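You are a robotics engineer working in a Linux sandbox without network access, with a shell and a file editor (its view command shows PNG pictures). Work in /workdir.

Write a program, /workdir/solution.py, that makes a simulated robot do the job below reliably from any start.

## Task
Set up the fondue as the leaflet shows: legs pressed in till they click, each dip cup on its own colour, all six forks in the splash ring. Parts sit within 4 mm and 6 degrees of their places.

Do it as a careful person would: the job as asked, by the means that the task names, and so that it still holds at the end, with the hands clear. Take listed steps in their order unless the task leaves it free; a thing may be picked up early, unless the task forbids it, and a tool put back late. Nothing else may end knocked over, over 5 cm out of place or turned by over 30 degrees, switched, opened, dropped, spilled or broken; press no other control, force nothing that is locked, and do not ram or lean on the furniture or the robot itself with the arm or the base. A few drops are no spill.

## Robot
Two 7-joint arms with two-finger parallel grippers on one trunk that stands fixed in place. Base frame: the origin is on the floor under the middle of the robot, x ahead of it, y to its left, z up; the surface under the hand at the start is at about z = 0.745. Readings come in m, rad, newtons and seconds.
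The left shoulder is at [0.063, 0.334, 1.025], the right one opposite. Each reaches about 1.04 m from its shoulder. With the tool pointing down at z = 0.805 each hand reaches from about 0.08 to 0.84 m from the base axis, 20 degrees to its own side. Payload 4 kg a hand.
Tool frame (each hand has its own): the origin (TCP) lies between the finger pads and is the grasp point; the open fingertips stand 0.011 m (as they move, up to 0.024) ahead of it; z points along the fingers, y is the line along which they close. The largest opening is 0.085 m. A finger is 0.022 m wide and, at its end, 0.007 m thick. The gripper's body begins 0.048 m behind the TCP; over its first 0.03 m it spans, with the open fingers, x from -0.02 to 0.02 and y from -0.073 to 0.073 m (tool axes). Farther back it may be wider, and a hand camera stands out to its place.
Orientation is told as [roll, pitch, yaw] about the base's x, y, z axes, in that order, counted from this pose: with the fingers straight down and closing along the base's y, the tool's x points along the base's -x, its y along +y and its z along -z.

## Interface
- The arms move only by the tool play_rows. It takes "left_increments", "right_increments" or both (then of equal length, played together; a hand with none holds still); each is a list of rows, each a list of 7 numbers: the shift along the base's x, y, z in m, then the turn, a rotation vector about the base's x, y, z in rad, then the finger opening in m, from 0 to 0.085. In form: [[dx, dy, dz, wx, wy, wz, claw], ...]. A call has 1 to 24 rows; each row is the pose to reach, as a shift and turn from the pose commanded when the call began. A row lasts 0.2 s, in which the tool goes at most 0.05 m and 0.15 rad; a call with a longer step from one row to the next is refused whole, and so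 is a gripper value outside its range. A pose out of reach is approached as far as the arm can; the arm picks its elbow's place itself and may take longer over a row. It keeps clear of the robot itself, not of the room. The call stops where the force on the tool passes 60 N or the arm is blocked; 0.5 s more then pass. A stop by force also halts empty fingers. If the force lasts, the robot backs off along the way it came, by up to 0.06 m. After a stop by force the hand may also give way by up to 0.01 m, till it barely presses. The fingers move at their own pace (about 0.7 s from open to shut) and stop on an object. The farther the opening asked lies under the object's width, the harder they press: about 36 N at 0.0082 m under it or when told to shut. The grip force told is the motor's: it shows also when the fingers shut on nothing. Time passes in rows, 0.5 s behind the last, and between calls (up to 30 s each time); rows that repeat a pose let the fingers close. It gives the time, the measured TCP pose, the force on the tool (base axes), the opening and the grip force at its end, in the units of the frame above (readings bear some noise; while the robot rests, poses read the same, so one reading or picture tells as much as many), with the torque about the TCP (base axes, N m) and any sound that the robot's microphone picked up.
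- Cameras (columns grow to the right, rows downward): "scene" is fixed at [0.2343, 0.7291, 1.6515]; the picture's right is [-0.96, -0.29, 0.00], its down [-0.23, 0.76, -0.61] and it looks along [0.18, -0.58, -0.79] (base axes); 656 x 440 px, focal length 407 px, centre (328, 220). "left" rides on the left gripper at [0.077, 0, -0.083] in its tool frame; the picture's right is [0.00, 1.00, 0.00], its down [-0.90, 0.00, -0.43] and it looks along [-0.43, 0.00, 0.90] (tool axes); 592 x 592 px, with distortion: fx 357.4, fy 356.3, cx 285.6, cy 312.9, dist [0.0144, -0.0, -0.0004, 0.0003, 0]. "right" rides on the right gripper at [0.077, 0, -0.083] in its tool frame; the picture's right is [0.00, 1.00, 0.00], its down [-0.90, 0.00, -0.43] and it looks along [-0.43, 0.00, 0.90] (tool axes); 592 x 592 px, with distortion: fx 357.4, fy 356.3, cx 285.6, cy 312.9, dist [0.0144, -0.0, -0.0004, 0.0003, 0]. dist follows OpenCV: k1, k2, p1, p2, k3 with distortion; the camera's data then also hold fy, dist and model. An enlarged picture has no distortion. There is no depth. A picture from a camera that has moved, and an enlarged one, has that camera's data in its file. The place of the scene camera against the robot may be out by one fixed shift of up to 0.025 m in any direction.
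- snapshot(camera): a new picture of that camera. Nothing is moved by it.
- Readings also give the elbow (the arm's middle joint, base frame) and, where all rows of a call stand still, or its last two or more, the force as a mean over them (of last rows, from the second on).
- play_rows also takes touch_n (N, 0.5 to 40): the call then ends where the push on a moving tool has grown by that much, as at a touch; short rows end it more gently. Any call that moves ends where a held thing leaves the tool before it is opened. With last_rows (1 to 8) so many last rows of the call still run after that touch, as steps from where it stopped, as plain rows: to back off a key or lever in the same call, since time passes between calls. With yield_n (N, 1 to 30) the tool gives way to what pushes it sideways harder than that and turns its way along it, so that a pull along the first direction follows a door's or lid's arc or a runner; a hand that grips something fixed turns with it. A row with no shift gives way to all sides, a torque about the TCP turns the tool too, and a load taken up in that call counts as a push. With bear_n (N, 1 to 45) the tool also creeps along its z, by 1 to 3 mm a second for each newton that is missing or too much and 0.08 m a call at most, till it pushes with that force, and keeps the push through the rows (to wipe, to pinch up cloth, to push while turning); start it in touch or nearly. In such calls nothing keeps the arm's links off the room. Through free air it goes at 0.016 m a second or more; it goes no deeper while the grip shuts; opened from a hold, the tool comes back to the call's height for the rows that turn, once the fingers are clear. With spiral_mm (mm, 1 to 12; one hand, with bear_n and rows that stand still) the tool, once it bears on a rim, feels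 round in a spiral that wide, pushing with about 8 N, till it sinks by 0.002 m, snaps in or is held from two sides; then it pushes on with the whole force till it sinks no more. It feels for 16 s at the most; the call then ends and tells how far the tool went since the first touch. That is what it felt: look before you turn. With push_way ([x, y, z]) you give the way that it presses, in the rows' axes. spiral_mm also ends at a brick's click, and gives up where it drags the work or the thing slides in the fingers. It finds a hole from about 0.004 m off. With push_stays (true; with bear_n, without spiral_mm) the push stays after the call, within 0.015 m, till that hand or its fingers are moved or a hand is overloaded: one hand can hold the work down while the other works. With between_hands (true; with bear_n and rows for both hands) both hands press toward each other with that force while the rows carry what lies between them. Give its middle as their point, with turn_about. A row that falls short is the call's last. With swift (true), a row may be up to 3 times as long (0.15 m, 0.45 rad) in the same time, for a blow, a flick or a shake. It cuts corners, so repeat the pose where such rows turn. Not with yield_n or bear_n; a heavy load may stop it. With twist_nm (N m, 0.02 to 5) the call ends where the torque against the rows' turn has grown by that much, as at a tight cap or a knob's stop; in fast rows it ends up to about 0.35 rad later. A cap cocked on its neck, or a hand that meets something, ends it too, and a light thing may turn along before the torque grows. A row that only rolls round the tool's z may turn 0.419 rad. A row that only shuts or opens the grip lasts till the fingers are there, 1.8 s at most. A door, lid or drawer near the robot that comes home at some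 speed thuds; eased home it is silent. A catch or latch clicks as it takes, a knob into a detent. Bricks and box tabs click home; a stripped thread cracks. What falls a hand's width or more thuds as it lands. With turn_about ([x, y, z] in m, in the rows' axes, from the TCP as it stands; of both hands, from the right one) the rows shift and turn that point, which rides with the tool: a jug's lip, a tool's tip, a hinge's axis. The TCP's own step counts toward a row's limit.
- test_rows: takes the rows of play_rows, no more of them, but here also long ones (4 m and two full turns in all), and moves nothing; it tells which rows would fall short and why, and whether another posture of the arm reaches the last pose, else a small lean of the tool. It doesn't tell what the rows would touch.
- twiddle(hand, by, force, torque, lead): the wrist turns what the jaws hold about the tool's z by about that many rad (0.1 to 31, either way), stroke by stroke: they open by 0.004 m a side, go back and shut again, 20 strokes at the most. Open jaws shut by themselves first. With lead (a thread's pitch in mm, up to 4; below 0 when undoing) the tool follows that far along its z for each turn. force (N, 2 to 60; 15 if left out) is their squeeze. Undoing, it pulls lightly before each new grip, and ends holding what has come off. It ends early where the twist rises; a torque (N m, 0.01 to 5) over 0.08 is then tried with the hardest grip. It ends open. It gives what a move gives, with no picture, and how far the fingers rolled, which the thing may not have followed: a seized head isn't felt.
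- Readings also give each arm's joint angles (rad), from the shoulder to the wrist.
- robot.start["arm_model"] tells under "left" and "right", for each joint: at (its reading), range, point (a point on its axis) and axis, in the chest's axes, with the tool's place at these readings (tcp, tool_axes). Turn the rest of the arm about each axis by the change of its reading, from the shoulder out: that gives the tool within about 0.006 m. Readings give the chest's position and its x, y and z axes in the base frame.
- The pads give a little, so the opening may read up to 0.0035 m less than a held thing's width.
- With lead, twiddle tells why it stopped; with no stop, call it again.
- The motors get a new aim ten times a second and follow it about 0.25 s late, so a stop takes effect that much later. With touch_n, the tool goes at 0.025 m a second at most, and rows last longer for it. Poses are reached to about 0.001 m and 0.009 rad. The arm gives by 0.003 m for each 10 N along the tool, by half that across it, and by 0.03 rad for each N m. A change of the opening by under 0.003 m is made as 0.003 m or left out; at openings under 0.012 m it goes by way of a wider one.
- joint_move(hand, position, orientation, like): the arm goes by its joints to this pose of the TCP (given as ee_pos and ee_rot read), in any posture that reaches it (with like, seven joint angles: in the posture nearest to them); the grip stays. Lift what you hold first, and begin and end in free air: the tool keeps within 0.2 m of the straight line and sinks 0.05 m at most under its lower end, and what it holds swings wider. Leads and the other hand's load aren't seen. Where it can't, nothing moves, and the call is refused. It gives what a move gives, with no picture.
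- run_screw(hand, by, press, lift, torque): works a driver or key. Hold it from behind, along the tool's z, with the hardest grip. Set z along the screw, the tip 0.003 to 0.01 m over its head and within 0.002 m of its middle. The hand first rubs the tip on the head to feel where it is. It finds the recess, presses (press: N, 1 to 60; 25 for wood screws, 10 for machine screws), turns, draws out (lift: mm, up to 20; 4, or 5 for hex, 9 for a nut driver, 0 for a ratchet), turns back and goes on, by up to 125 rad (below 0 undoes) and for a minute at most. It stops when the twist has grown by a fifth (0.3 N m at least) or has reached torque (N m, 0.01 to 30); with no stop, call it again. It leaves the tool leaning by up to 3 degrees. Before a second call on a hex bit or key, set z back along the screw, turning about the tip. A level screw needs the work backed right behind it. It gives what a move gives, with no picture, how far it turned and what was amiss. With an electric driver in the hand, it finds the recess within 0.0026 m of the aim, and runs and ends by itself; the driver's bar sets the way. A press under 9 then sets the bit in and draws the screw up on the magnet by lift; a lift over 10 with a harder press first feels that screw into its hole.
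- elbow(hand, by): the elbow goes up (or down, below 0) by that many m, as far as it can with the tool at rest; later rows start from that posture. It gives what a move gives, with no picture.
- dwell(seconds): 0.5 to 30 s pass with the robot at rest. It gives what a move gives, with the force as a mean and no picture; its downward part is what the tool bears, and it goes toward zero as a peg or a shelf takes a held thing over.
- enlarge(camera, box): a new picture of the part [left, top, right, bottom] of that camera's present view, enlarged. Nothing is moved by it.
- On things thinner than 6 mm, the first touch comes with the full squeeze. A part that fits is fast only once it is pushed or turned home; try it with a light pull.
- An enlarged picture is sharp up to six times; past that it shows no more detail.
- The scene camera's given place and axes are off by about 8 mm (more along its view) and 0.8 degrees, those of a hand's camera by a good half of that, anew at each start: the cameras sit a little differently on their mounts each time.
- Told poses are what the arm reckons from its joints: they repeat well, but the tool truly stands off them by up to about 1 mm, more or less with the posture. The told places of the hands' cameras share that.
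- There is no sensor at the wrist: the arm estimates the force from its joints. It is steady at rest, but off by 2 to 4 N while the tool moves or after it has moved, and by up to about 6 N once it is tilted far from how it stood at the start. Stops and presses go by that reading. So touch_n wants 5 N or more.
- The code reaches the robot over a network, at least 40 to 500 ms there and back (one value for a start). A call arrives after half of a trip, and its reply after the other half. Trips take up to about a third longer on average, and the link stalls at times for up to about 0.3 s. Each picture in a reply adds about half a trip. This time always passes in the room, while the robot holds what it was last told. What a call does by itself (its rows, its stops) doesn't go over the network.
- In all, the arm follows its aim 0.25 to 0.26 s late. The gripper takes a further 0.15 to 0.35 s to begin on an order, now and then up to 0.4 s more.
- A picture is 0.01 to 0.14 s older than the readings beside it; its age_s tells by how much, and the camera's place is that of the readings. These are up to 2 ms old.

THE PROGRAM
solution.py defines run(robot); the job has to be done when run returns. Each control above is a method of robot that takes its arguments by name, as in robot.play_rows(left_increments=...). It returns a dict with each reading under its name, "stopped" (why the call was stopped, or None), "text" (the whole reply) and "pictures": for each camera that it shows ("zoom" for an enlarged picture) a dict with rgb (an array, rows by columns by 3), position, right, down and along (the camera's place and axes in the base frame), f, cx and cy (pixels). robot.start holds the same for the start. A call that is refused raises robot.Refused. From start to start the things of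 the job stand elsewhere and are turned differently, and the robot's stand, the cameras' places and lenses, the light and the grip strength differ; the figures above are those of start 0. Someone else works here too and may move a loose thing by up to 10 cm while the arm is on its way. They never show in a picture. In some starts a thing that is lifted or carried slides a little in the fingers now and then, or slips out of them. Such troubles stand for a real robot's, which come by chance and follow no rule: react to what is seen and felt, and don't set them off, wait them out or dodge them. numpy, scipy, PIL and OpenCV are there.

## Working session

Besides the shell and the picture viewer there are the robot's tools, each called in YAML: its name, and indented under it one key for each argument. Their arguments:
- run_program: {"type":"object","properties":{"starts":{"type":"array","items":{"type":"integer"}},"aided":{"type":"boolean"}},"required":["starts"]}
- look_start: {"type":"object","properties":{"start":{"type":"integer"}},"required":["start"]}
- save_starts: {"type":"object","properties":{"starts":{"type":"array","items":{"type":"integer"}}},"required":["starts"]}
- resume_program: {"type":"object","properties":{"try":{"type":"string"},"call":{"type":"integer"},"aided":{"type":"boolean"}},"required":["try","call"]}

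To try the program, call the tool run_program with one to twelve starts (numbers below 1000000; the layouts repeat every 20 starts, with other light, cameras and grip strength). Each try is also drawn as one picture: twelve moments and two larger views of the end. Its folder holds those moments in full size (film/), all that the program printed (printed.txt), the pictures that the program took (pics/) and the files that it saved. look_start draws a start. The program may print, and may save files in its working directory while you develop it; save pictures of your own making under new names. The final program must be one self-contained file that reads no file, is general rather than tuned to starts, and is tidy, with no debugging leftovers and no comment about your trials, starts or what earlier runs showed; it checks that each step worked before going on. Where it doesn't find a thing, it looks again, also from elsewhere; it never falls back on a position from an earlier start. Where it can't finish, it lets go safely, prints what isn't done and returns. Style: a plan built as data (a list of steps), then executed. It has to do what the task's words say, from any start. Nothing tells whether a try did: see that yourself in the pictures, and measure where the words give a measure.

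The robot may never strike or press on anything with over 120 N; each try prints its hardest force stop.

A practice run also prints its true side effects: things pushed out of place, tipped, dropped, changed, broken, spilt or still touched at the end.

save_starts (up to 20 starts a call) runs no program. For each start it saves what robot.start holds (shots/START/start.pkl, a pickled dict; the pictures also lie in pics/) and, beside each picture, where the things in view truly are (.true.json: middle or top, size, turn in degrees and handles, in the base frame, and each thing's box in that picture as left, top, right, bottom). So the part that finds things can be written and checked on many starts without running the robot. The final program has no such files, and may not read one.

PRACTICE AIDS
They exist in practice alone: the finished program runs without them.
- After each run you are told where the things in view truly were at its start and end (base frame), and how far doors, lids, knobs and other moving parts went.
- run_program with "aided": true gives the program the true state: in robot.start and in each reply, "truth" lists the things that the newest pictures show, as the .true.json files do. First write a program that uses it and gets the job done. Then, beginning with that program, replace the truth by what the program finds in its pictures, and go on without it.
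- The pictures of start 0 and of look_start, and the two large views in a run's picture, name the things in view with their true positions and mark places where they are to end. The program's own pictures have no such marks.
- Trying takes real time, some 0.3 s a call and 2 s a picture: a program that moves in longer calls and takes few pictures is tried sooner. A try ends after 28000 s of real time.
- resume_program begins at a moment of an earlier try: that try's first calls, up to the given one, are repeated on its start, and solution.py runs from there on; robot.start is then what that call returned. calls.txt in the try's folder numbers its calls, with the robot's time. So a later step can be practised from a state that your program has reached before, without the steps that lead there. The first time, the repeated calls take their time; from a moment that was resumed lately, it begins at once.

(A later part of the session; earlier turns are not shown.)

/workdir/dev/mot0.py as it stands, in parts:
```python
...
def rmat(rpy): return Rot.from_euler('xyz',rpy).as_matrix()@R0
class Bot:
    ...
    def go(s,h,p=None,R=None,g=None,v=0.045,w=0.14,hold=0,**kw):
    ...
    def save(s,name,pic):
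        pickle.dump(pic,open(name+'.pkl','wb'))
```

View /tmp/a.png

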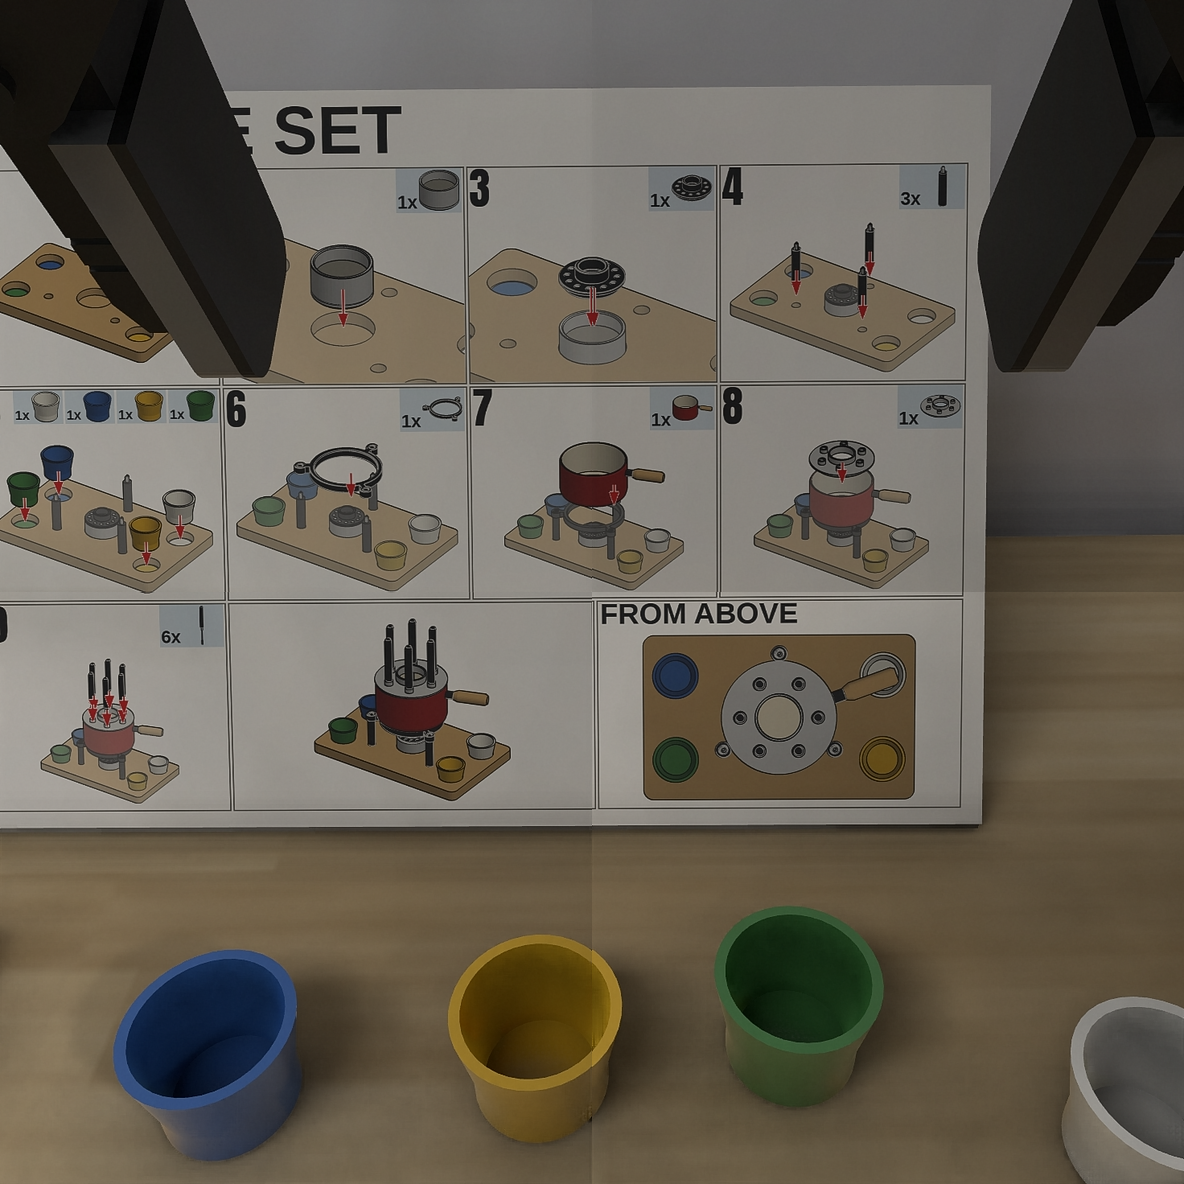

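```bash
cd /workdir; cat dev/mot0.py > solution.py; cat >> solution.py <<'E'
def proj(pic,P):
    d=np.array(P)-pic['position']; z=d@pic['along']
    return np.array([pic['cx']+pic['f']*(d@pic['right'])/z,pic['cy']+pic['f']*(d@pic['down'])/z]),z
def aim(b,h,P,dist,yaw=0,pitch=0.,roll=0.):
    # camera looks at P from dist
    R=Rot.from_euler('z',yaw).as_matrix()@rmat([roll,pitch,0])
    al=R@np.array([-0.43,0,0.903]); c=np.array(P)-dist*al
    return b.go(h,c-R@np.array([0.077,0,-0.083]),R)
def zoom(b,h,P,size,name):
    p,R,_=b.cmd[h]
    pic=dict(position=p+R@np.array([0.077,0,-0.083]),right=R@np.array([0,1.,0]),down=R@np.array([-0.903,0,-0.43]),along=R@np.array([-0.43,0,0.903]),f=357.4,cx=285.6,cy=312.9)
    uv,z=proj(pic,P); s=max(50,size/2*357/z)
    box=[int(max(0,uv[0]-s)),int(max(0,uv[1]-s)),int(min(592,uv[0]+s)),int(min(592,uv[1]+s))]
    r=b.r.enlarge(camera=h,box=box); b.save(name,r['pictures']['zoom']); print(name,box,r['text'])
def run(robot):
    b=Bot(robot)
    r=b.go('left',[0.50,0.02,1.05],rmat([0,-0.55,0]))
    for i,box in enumerate(([170,215,305,305],[290,215,425,305],[170,295,305,365],[380,295,515,375],[250,295,385,375])):
        r=robot.enlarge(camera='left',box=box); b.save(f'leaf{i}',r['pictures']['zoom'])
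    r=robot.enlarge(camera='left',box=[165,215,305,305]); 
    b.go('left',[0.42,0.2,1.1],rmat([0,0,0]))
    things={'board':([0.397,0.009,0.766],0.36),'burner':([0.266,0.283,0.762],0.09),'reg':([0.391,0.237,0.756],0.09),'ring':([0.327,0.408,0.751],0.19),'splash':([0.581,0.489,0.756],0.17),'legs':([0.56,0.275,0.79],0.2),'blue':([0.579,0.154,0.765],0.09)}
    for n,(P,s) in things.items():
        d=max(0.24,s*0.95)
        aim(b,'left',P,d,0,0.445); zoom(b,'left',P,s,n+'_top')
    b.go('left',[0.45,0.3,1.05],rmat([0,0,0]))
    for n,yaw,pit in (('splash',0,-0.55),('legs',-1.57,-0.6),('burner',-1.57,-0.45),('reg',-0.9,-0.55),('ring',-1.57,-0.4),('blue',-0.3,-0.5)):
        P,s=things[n]
        b.go('left',b.cmd['left'][0]*[1,1,0]+[0,0,1.05])
        aim(b,'left',P,0.28,yaw,pit); zoom(b,'left',P,s,n+'_side')
    b.go('left',b.cmd['left'][0]*[1,1,0]+[0,0,1.05])
    b.go('left',[0.4,0.35,1.1],rmat([0,0,0]))
    for n,P,s,d,yaw,pit in(('pot_top',[0.36,-0.243,0.83],0.26,0.3,0,0.445),('forks_top',[0.553,-0.276,0.9],0.2,0.25,0,0.445),('forks_side',[0.553,-0.276,0.84],0.25,0.36,0.7,-0.7),('forks_side2',[0.553,-0.276,0.82],0.2,0.34,-0.1,-0.5),('pot_side',[0.36,-0.243,0.79],0.26,0.32,1.57,-0.7)):
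        b.go('right',b.cmd['right'][0]*[1,1,0]+[0,0,1.1])
        aim(b,'right',P,d,yaw,pit); zoom(b,'right',P,s,n)
E
```

```text
(no output)
```

run_program:
  starts: [0]

```text
start 0: the program ran to its end; ended at 60 s after 58 calls; force stops 0; side effects: none; picture: runs/003_start0/film.png
truly, at the start (base frame, m): fondue board middle [0.397, 0.009, 0.755], turned -93.0 degrees; burner cup middle [0.266, 0.283, 0.762], turned -99.0 degrees; flame regulator middle [0.391, 0.237, 0.756], turned 18.0 degrees; pot ring middle [0.327, 0.408, 0.751], turned 1.0 degrees; fondue pot middle [0.339, -0.243, 0.787], turned 1.0 degrees; splash ring middle [0.581, 0.489, 0.756], turned 43.0 degrees; fondue fork middle [0.523, -0.234, 0.842], turned -83.0 degrees; fondue fork middle [0.528, -0.278, 0.842], turned -83.0 degrees; fondue fork middle [0.533, -0.323, 0.842], turned -83.0 degrees; fondue fork middle [0.573, -0.228, 0.842], turned -83.0 degrees; fondue fork middle [0.578, -0.273, 0.842], turned -83.0 degrees; fondue fork middle [0.583, -0.317, 0.842], turned -83.0 degrees; green dip cup middle [0.594, -0.032, 0.765], turned -90.0 degrees; yellow dip cup middle [0.583, 0.052, 0.765], turned -106.0 degrees; blue dip cup middle [0.579, 0.154, 0.765], turned -67.0 degrees; white dip cup middle [0.557, -0.135, 0.765], turned 106.0 degrees
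truly, at the end (base frame, m): fondue board middle [0.397, 0.009, 0.755], turned -93.0 degrees; burner cup middle [0.266, 0.283, 0.762], turned -99.0 degrees; flame regulator middle [0.391, 0.237, 0.756], turned 18.0 degrees; pot ring middle [0.327, 0.408, 0.751], turned 1.0 degrees; fondue pot middle [0.339, -0.243, 0.787], turned 1.0 degrees; splash ring middle [0.581, 0.489, 0.756], turned 43.0 degrees; fondue fork middle [0.523, -0.234, 0.842], turned -83.0 degrees; fondue fork middle [0.528, -0.278, 0.842], turned -83.0 degrees; fondue fork middle [0.533, -0.323, 0.842], turned -83.0 degrees; fondue fork middle [0.573, -0.228, 0.842], turned -83.0 degrees; fondue fork middle [0.578, -0.273, 0.842], turned -83.0 degrees; fondue fork middle [0.583, -0.317, 0.842], turned -83.0 degrees; green dip cup middle [0.594, -0.032, 0.765], turned -90.0 degrees; yellow dip cup middle [0.583, 0.052, 0.765], turned -106.0 degrees; blue dip cup middle [0.579, 0.154, 0.765], turned -67.0 degrees; white dip cup middle [0.557, -0.135, 0.765], turned 106.0 degrees
board_top [97, 125, 473, 500] 1.58 times; it has an f, cx and cy of its own
burner_top [218, 245, 352, 379] 4.41 times; it has an f, cx and cy of its own
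reg_top [218, 245, 352, 379] 4.41 times; it has an f, cx and cy of its own
ring_top [144, 171, 426, 454] 2.09 times; it has an f, cx and cy of its own
splash_top [159, 186, 411, 439] 2.34 times; it has an f, cx and cy of its own
legs_top [136, 164, 434, 461] 1.99 times; it has an f, cx and cy of its own
blue_top [218, 245, 352, 379] 4.41 times; it has an f, cx and cy of its own
splash_side [177, 204, 393, 421] 2.72 times; it has an f, cx and cy of its own
legs_side [158, 185, 413, 440] 2.32 times; it has an f, cx and cy of its own
burner_side [228, 255, 342, 370] 5.13 times; it has an f, cx and cy of its own
reg_side [228, 255, 342, 370] 5.13 times; it has an f, cx and cy of its own
ring_side [164, 191, 406, 433] 2.44 times; it has an f, cx and cy of its own
blue_side [228, 255, 342, 370] 5.13 times; it has an f, cx and cy of its own
pot_top [130, 158, 440, 467] 1.92 times; it has an f, cx and cy of its own
forks_top [142, 170, 428, 455] 2.07 times; it has an f, cx and cy of its own
STOP stopped in row 7 (right hand): the arm was blocked; the commanded pose is now the measured one
forks_side [143, 244, 426, 527] 2.09 times; it has an f, cx and cy of its own
STOP stopped in row 3 (right hand): the arm was blocked (upper arm on something outside); the commanded pose is now the measured one
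forks_side2 [180, 207, 390, 417] 2.81 times; it has an f, cx and cy of its own
STOP stopped in row 4 (right hand): the arm was blocked (upper arm on something outside); the commanded pose is now the measured one
pot_side [167, 0, 533, 213] 1.63 times; it has an f, cx and cy of its own
```

View /workdir/runs/003_start0/film.png

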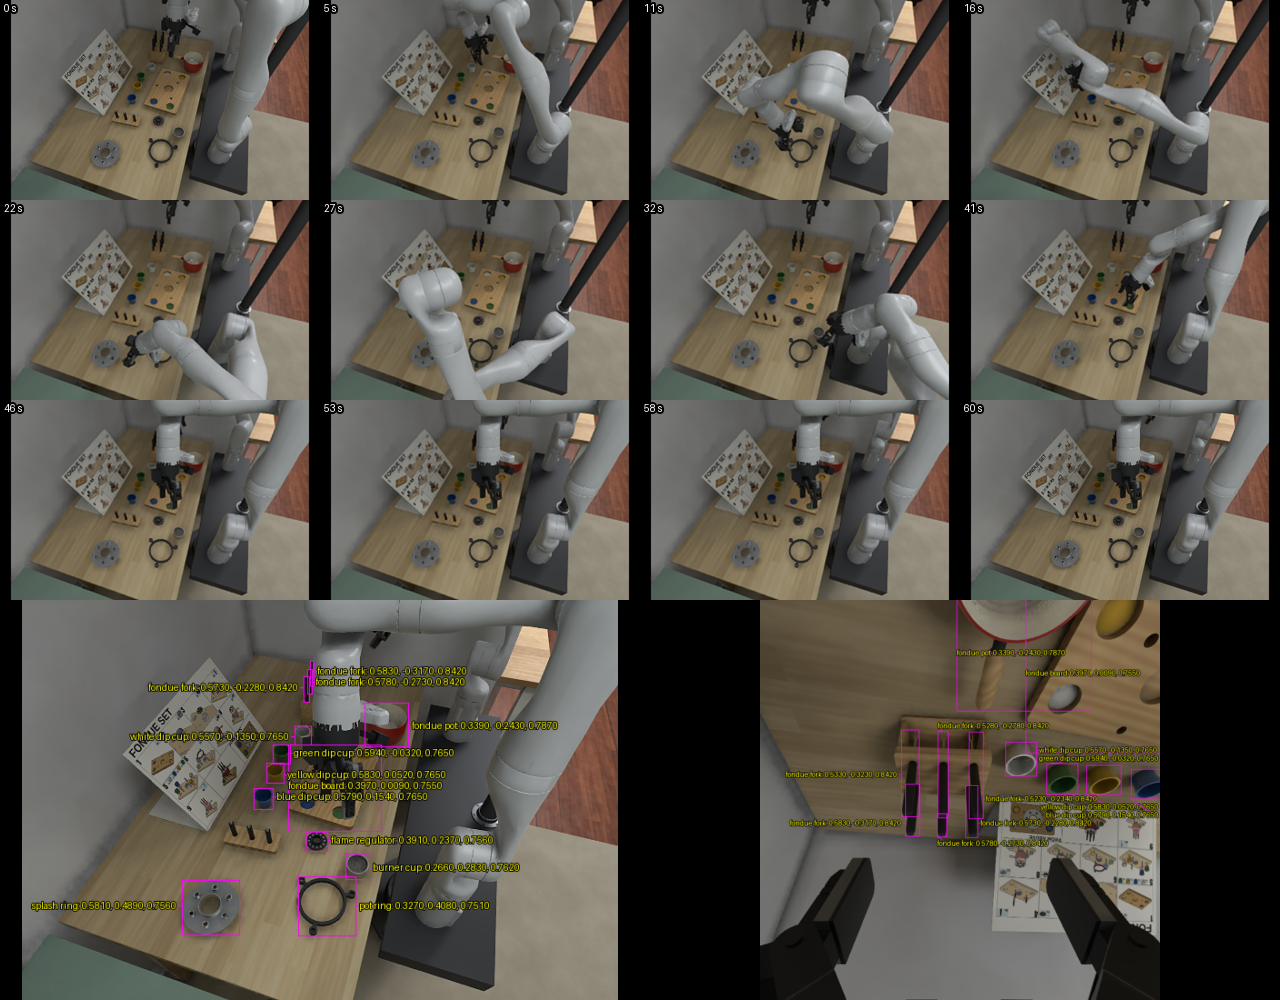

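```bash
cd /workdir; ls runs/003_start0; cat > dev/sheet.py <<'E'
import sys,pickle,numpy as np,cv2
def load(f):
    if f.endswith('.pkl'): return pickle.load(open(f,'rb'))['rgb'][:,:,::-1]
    return cv2.imread(f)
def sheet(fs,out,cols=3,rot=False,gain=1.0,size=592):
    ims=[load(f) if isinstance(f,str) else f for f in fs]
    rows=(len(ims)+cols-1)//cols
    W=np.zeros((rows*size,cols*size,3),np.uint8)
    for k,im in enumerate(ims):
        if rot: im=im[::-1,::-1]
        s=size/max(im.shape[:2])
        if s!=1: im=cv2.resize(np.ascontiguousarray(im),None,fx=s,fy=s,interpolation=cv2.INTER_AREA)
        im=np.clip(255*(im/255.)**(1/gain),0,255).astype(np.uint8)
        W[(k//cols)*size:(k//cols)*size+im.shape[0],(k%cols)*size:(k%cols)*size+im.shape[1]]=im[:size,:size]
    cv2.imwrite(out,W)
if __name__=='__main__':
    a=sys.argv; sheet(a[6:],a[1],int(a[2]),int(a[3]),float(a[4]),int(a[5]))
E
cd runs/003_start0; python3 ../../dev/sheet.py /tmp/a.png 3 1 1.5 592 leaf*.pkl;  python3 ../../dev/sheet.py /tmp/b.png 3 1 1.5 592 board_top.pkl burner_top.pkl reg_top.pkl ring_top.pkl splash_top.pkl legs_top.pkl blue_top.pkl pot_top.pkl forks_top.pkl; python3 ../../dev/sheet.py /tmp/c.png 3 1 1.5 592 *_side*.pkl
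```

```text
blue_side.pkl
blue_top.pkl
board_top.pkl
burner_side.pkl
burner_top.pkl
calls.txt
film
film.png
forks_side.pkl
forks_side2.pkl
forks_top.pkl
leaf0.pkl
leaf1.pkl
leaf2.pkl
leaf3.pkl
leaf4.pkl
legs_side.pkl
legs_top.pkl
pics
pot_side.pkl
pot_top.pkl
printed.txt
reg_side.pkl
reg_top.pkl
ring_side.pkl
ring_top.pkl
solution.py
splash_side.pkl
splash_top.pkl
```

View /tmp/a.png

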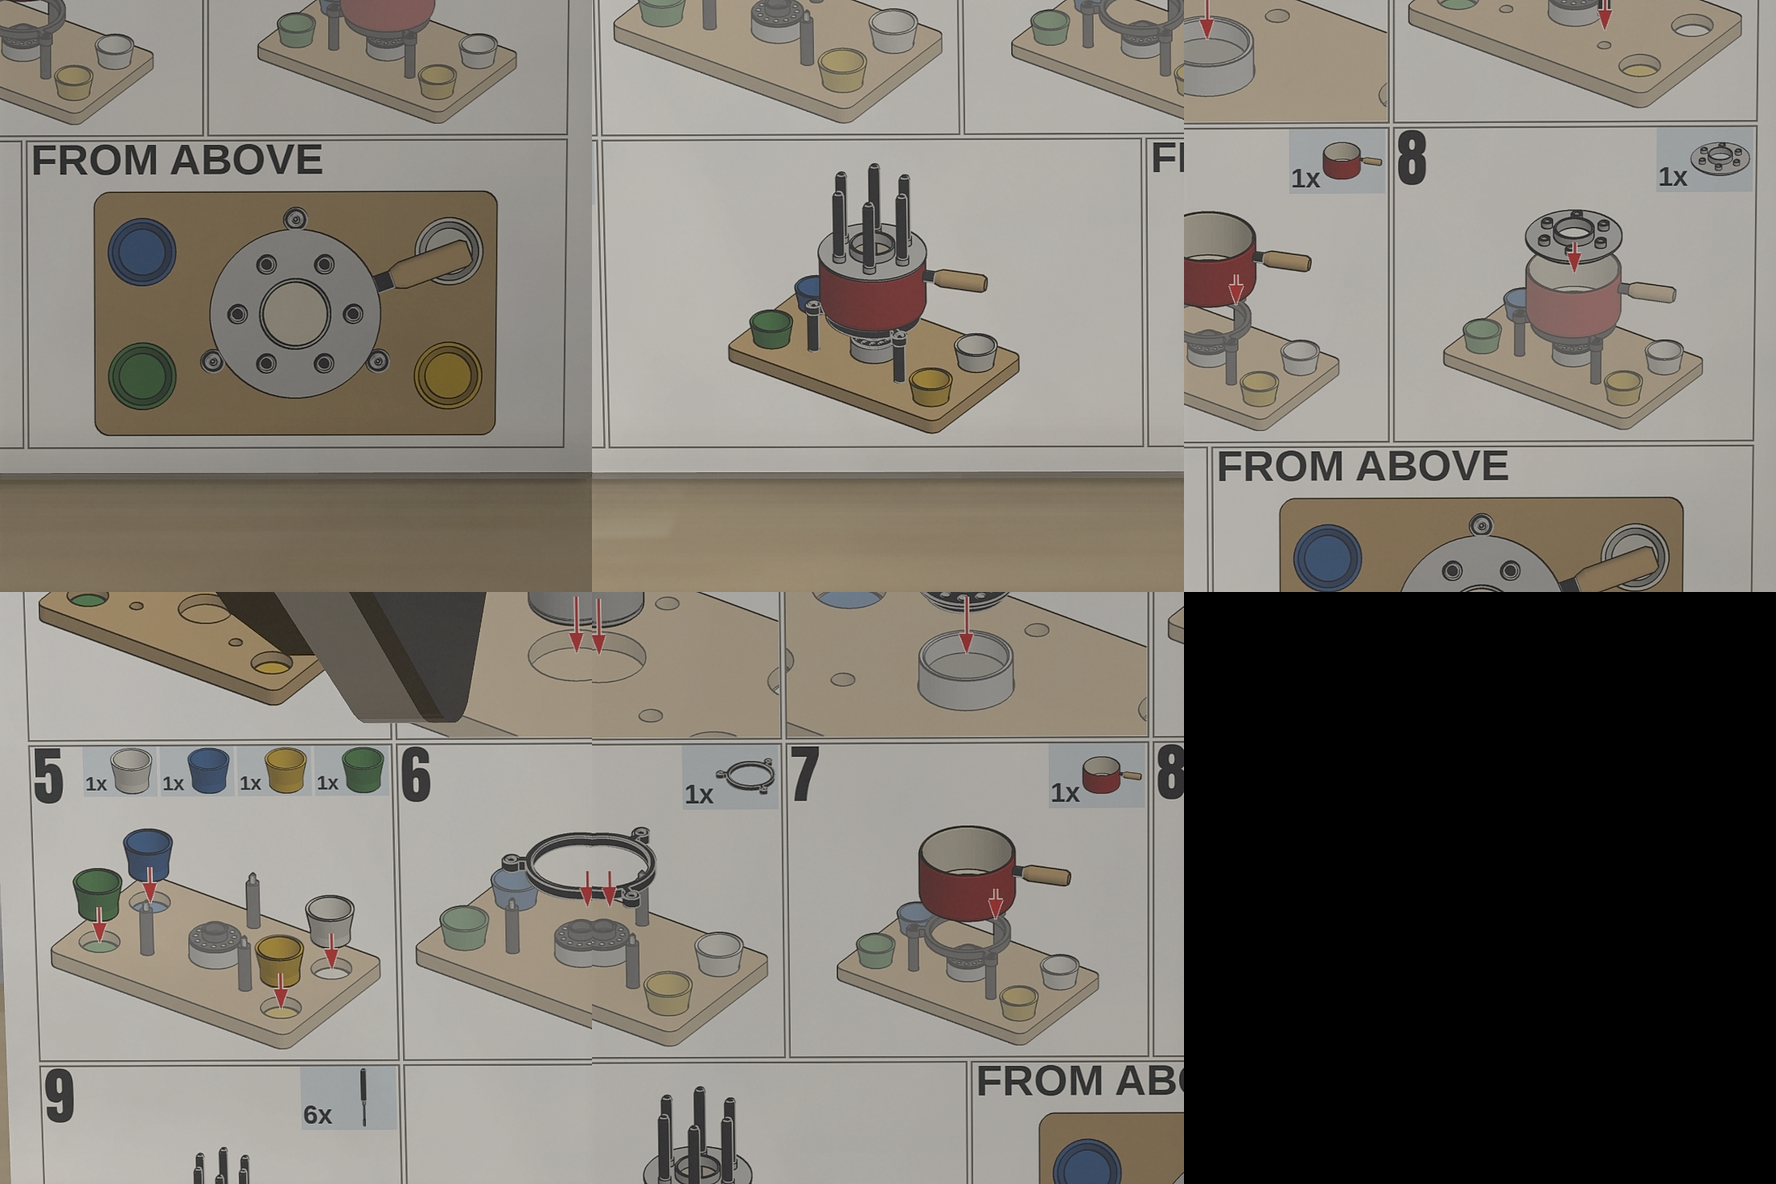

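View /tmp/b.png

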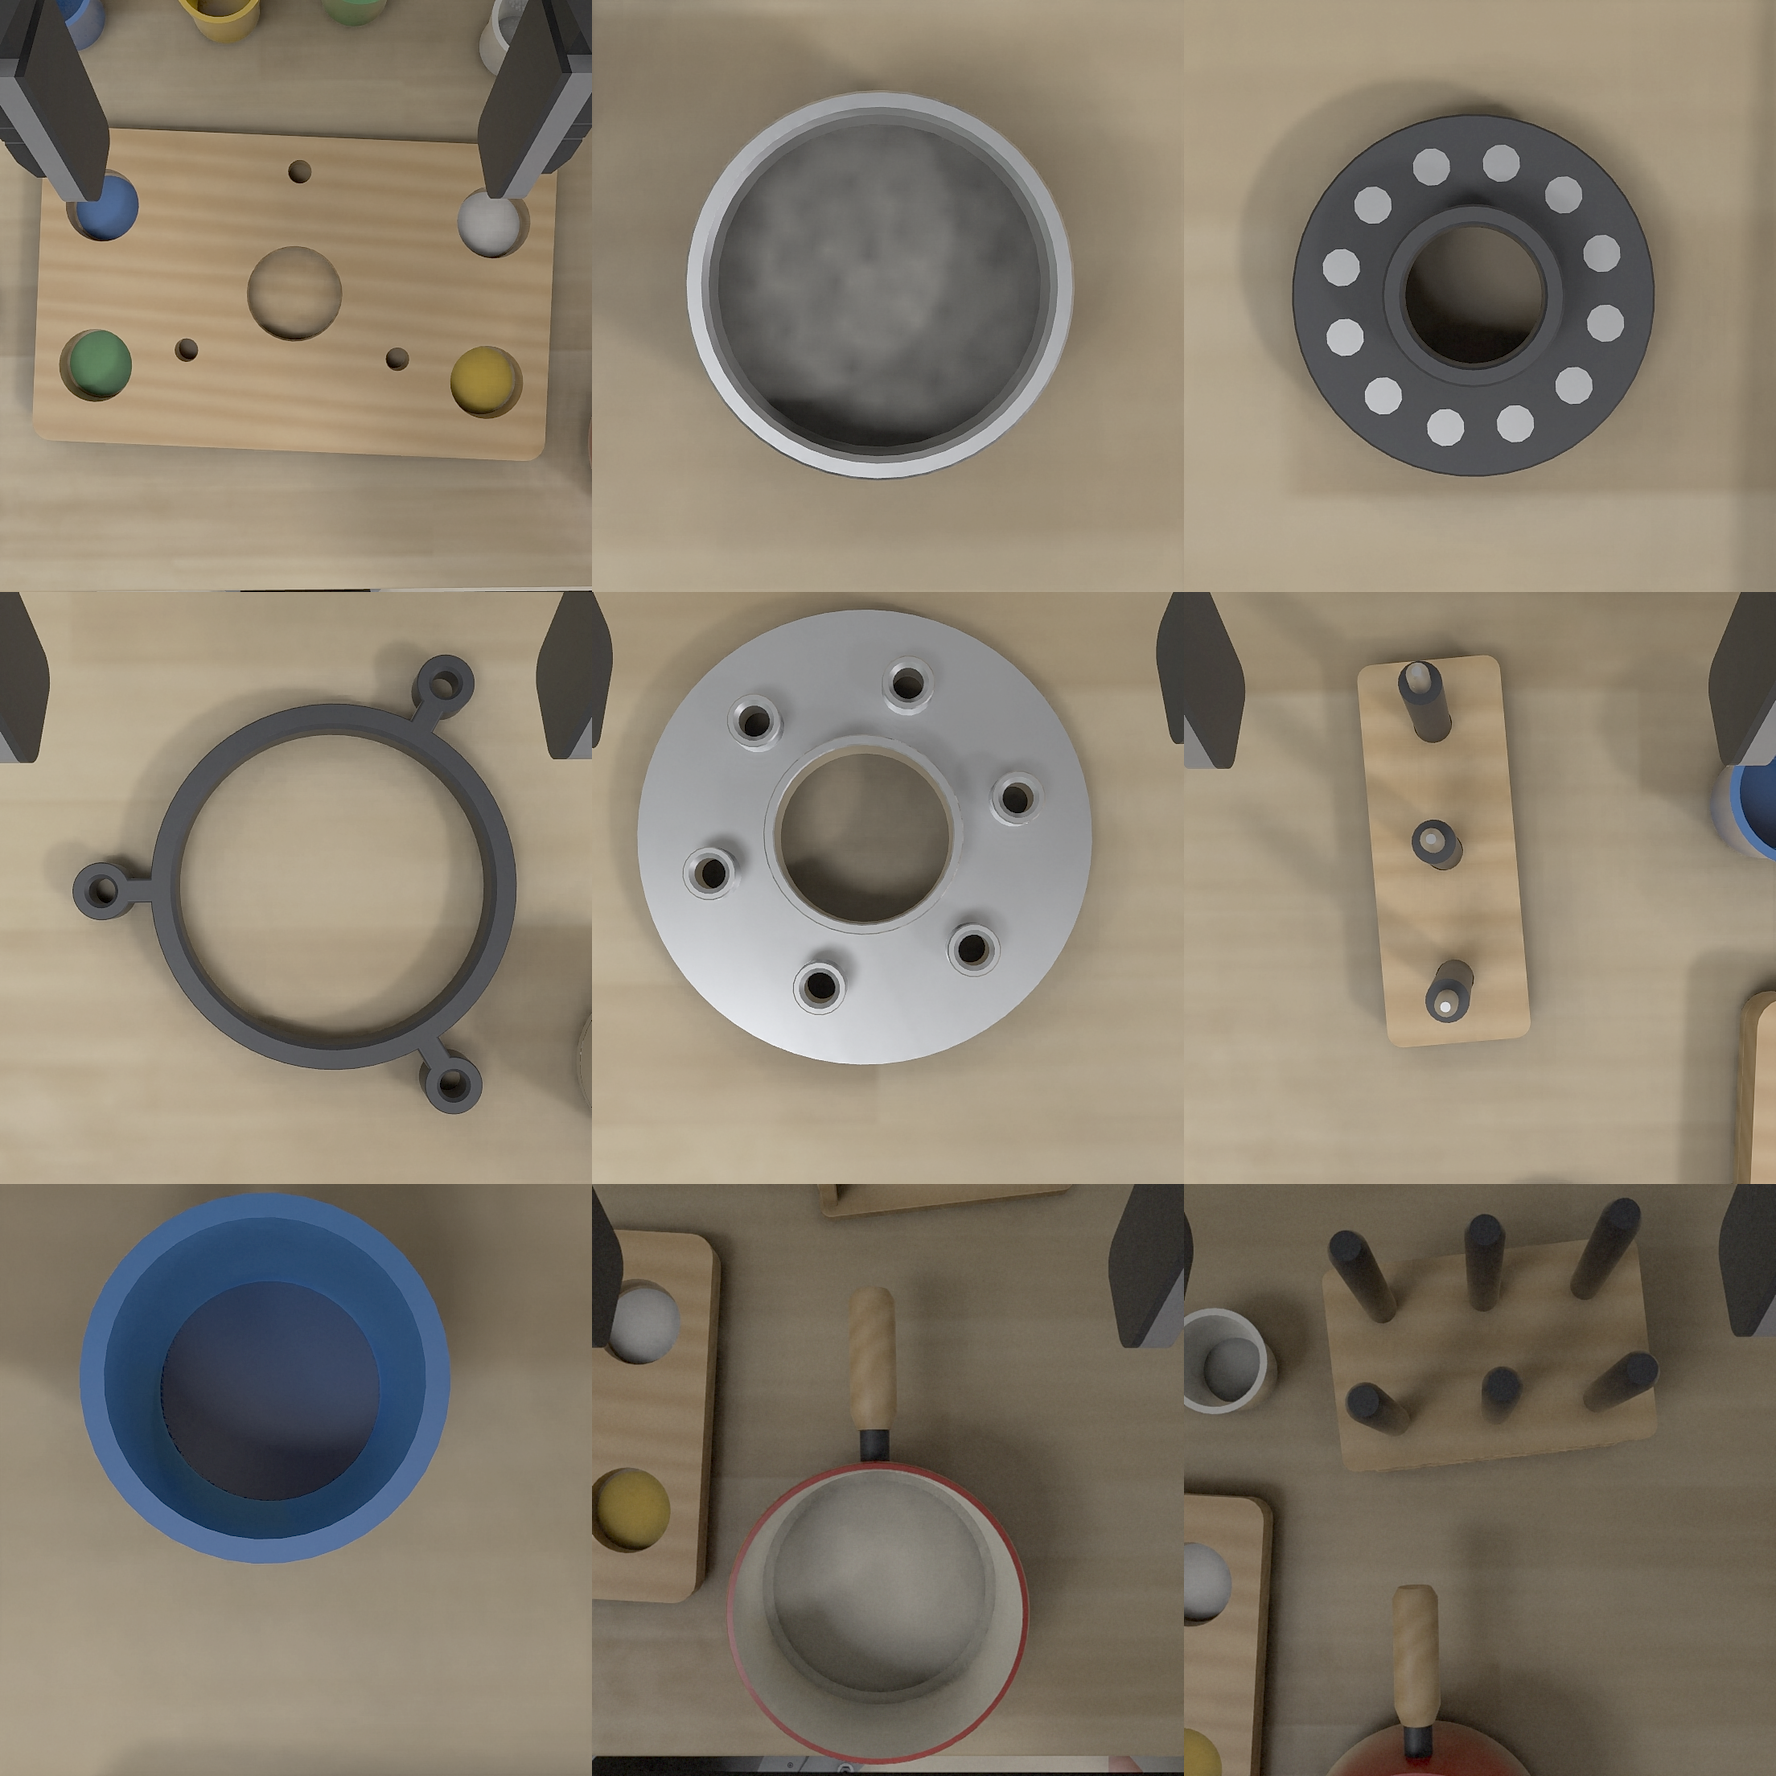

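View /tmp/c.png

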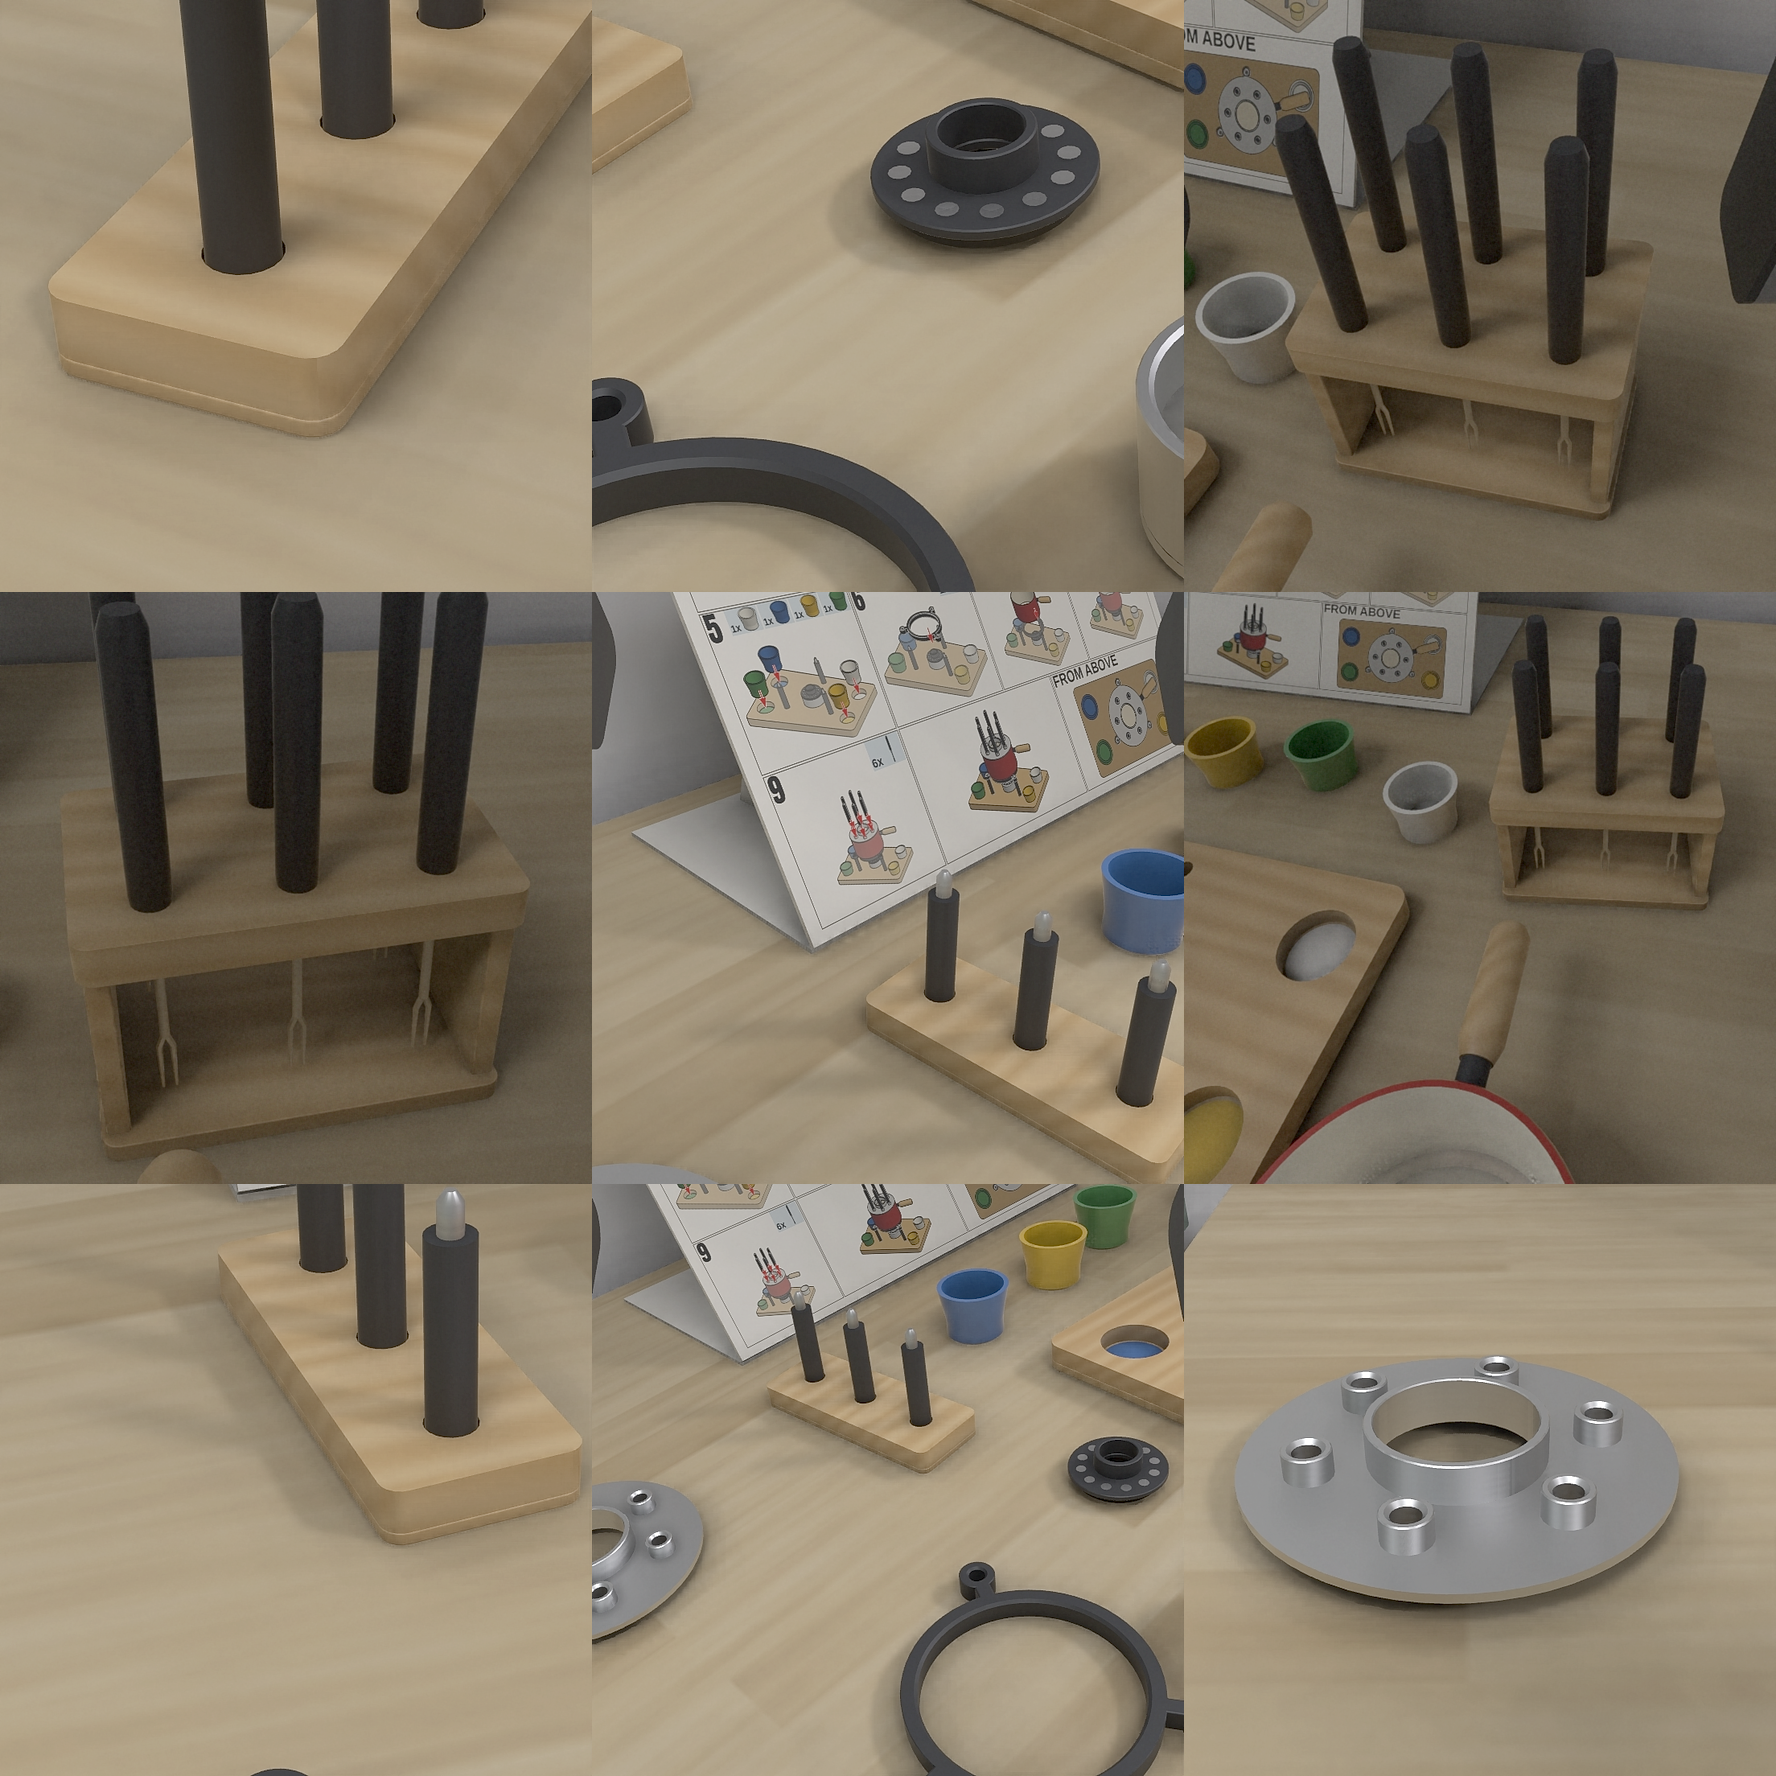

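```bash
cd /workdir; cat > dev/geo0.py <<'E'
import numpy as np,cv2,pickle
def proj(pic,P):
    d=np.asarray(P,float)-pic['position']; z=d@pic['along']
    x=(d@pic['right'])/z; y=(d@pic['down'])/z
    if 'dist' in pic:
        k1,k2,p1,p2,k3=pic['dist']; r=x*x+y*y; s=1+r*(k1+r*(k2+r*k3))
        x,y=x*s+2*p1*x*y+p2*(r+2*x*x),y*s+p1*(r+2*y*y)+2*p2*x*y
    return np.stack([pic['cx']+pic['f']*x,pic['cy']+pic.get('fy',pic['f'])*y],-1)
def back(pic,u,v,z):
    d=pic['along']+pic['right']*(u-pic['cx'])/pic['f']+pic['down']*(v-pic['cy'])/pic.get('fy',pic['f'])
    return pic['position']+d*(z-pic['position'][2])/d[2]
def rect(pic,x0,x1,y0,y1,z,res):
    X,Y=np.meshgrid(np.arange(x1,x0,-res),np.arange(y1,y0,-res),indexing='ij')
    uv=proj(pic,np.stack([X,Y,X*0+z],-1)).astype(np.float32)
    return cv2.remap(pic['rgb'],uv[...,0],uv[...,1],cv2.INTER_LINEAR)
E
cat > /tmp/t.py <<'E'
import sys; sys.path.insert(0,'dev')
from geo0 import *
ims=[]
for i in (0,1,6,12,18,19):
    d=pickle.load(open(f'shots/{i}/start.pkl','rb'))
    im=rect(d['pictures']['scene'],0,1.3,-0.9,1.0,0.745,0.003).copy()
    for x in np.arange(0,1.31,0.2): cv2.line(im,(0,int((1.3-x)/.003)),(700,int((1.3-x)/.003)),(0,255,255),1); cv2.putText(im,f'{x:.1f}',(0,int((1.3-x)/.003)),0,.4,(255,255,0))
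    for y in np.arange(-0.8,1.01,0.2): cv2.line(im,(int((1-y)/.003),0),(int((1-y)/.003),500),(0,255,255),1); cv2.putText(im,f'{y:.1f}',(int((1-y)/.003),12),0,.4,(255,255,0))
    ims.append(im)
cv2.imwrite('/tmp/a.png',np.vstack([np.hstack(ims[k:k+2]) for k in(0,2,4)])[:,:,::-1])
E
python3 /tmp/t.py
```

```text
(no output)
```

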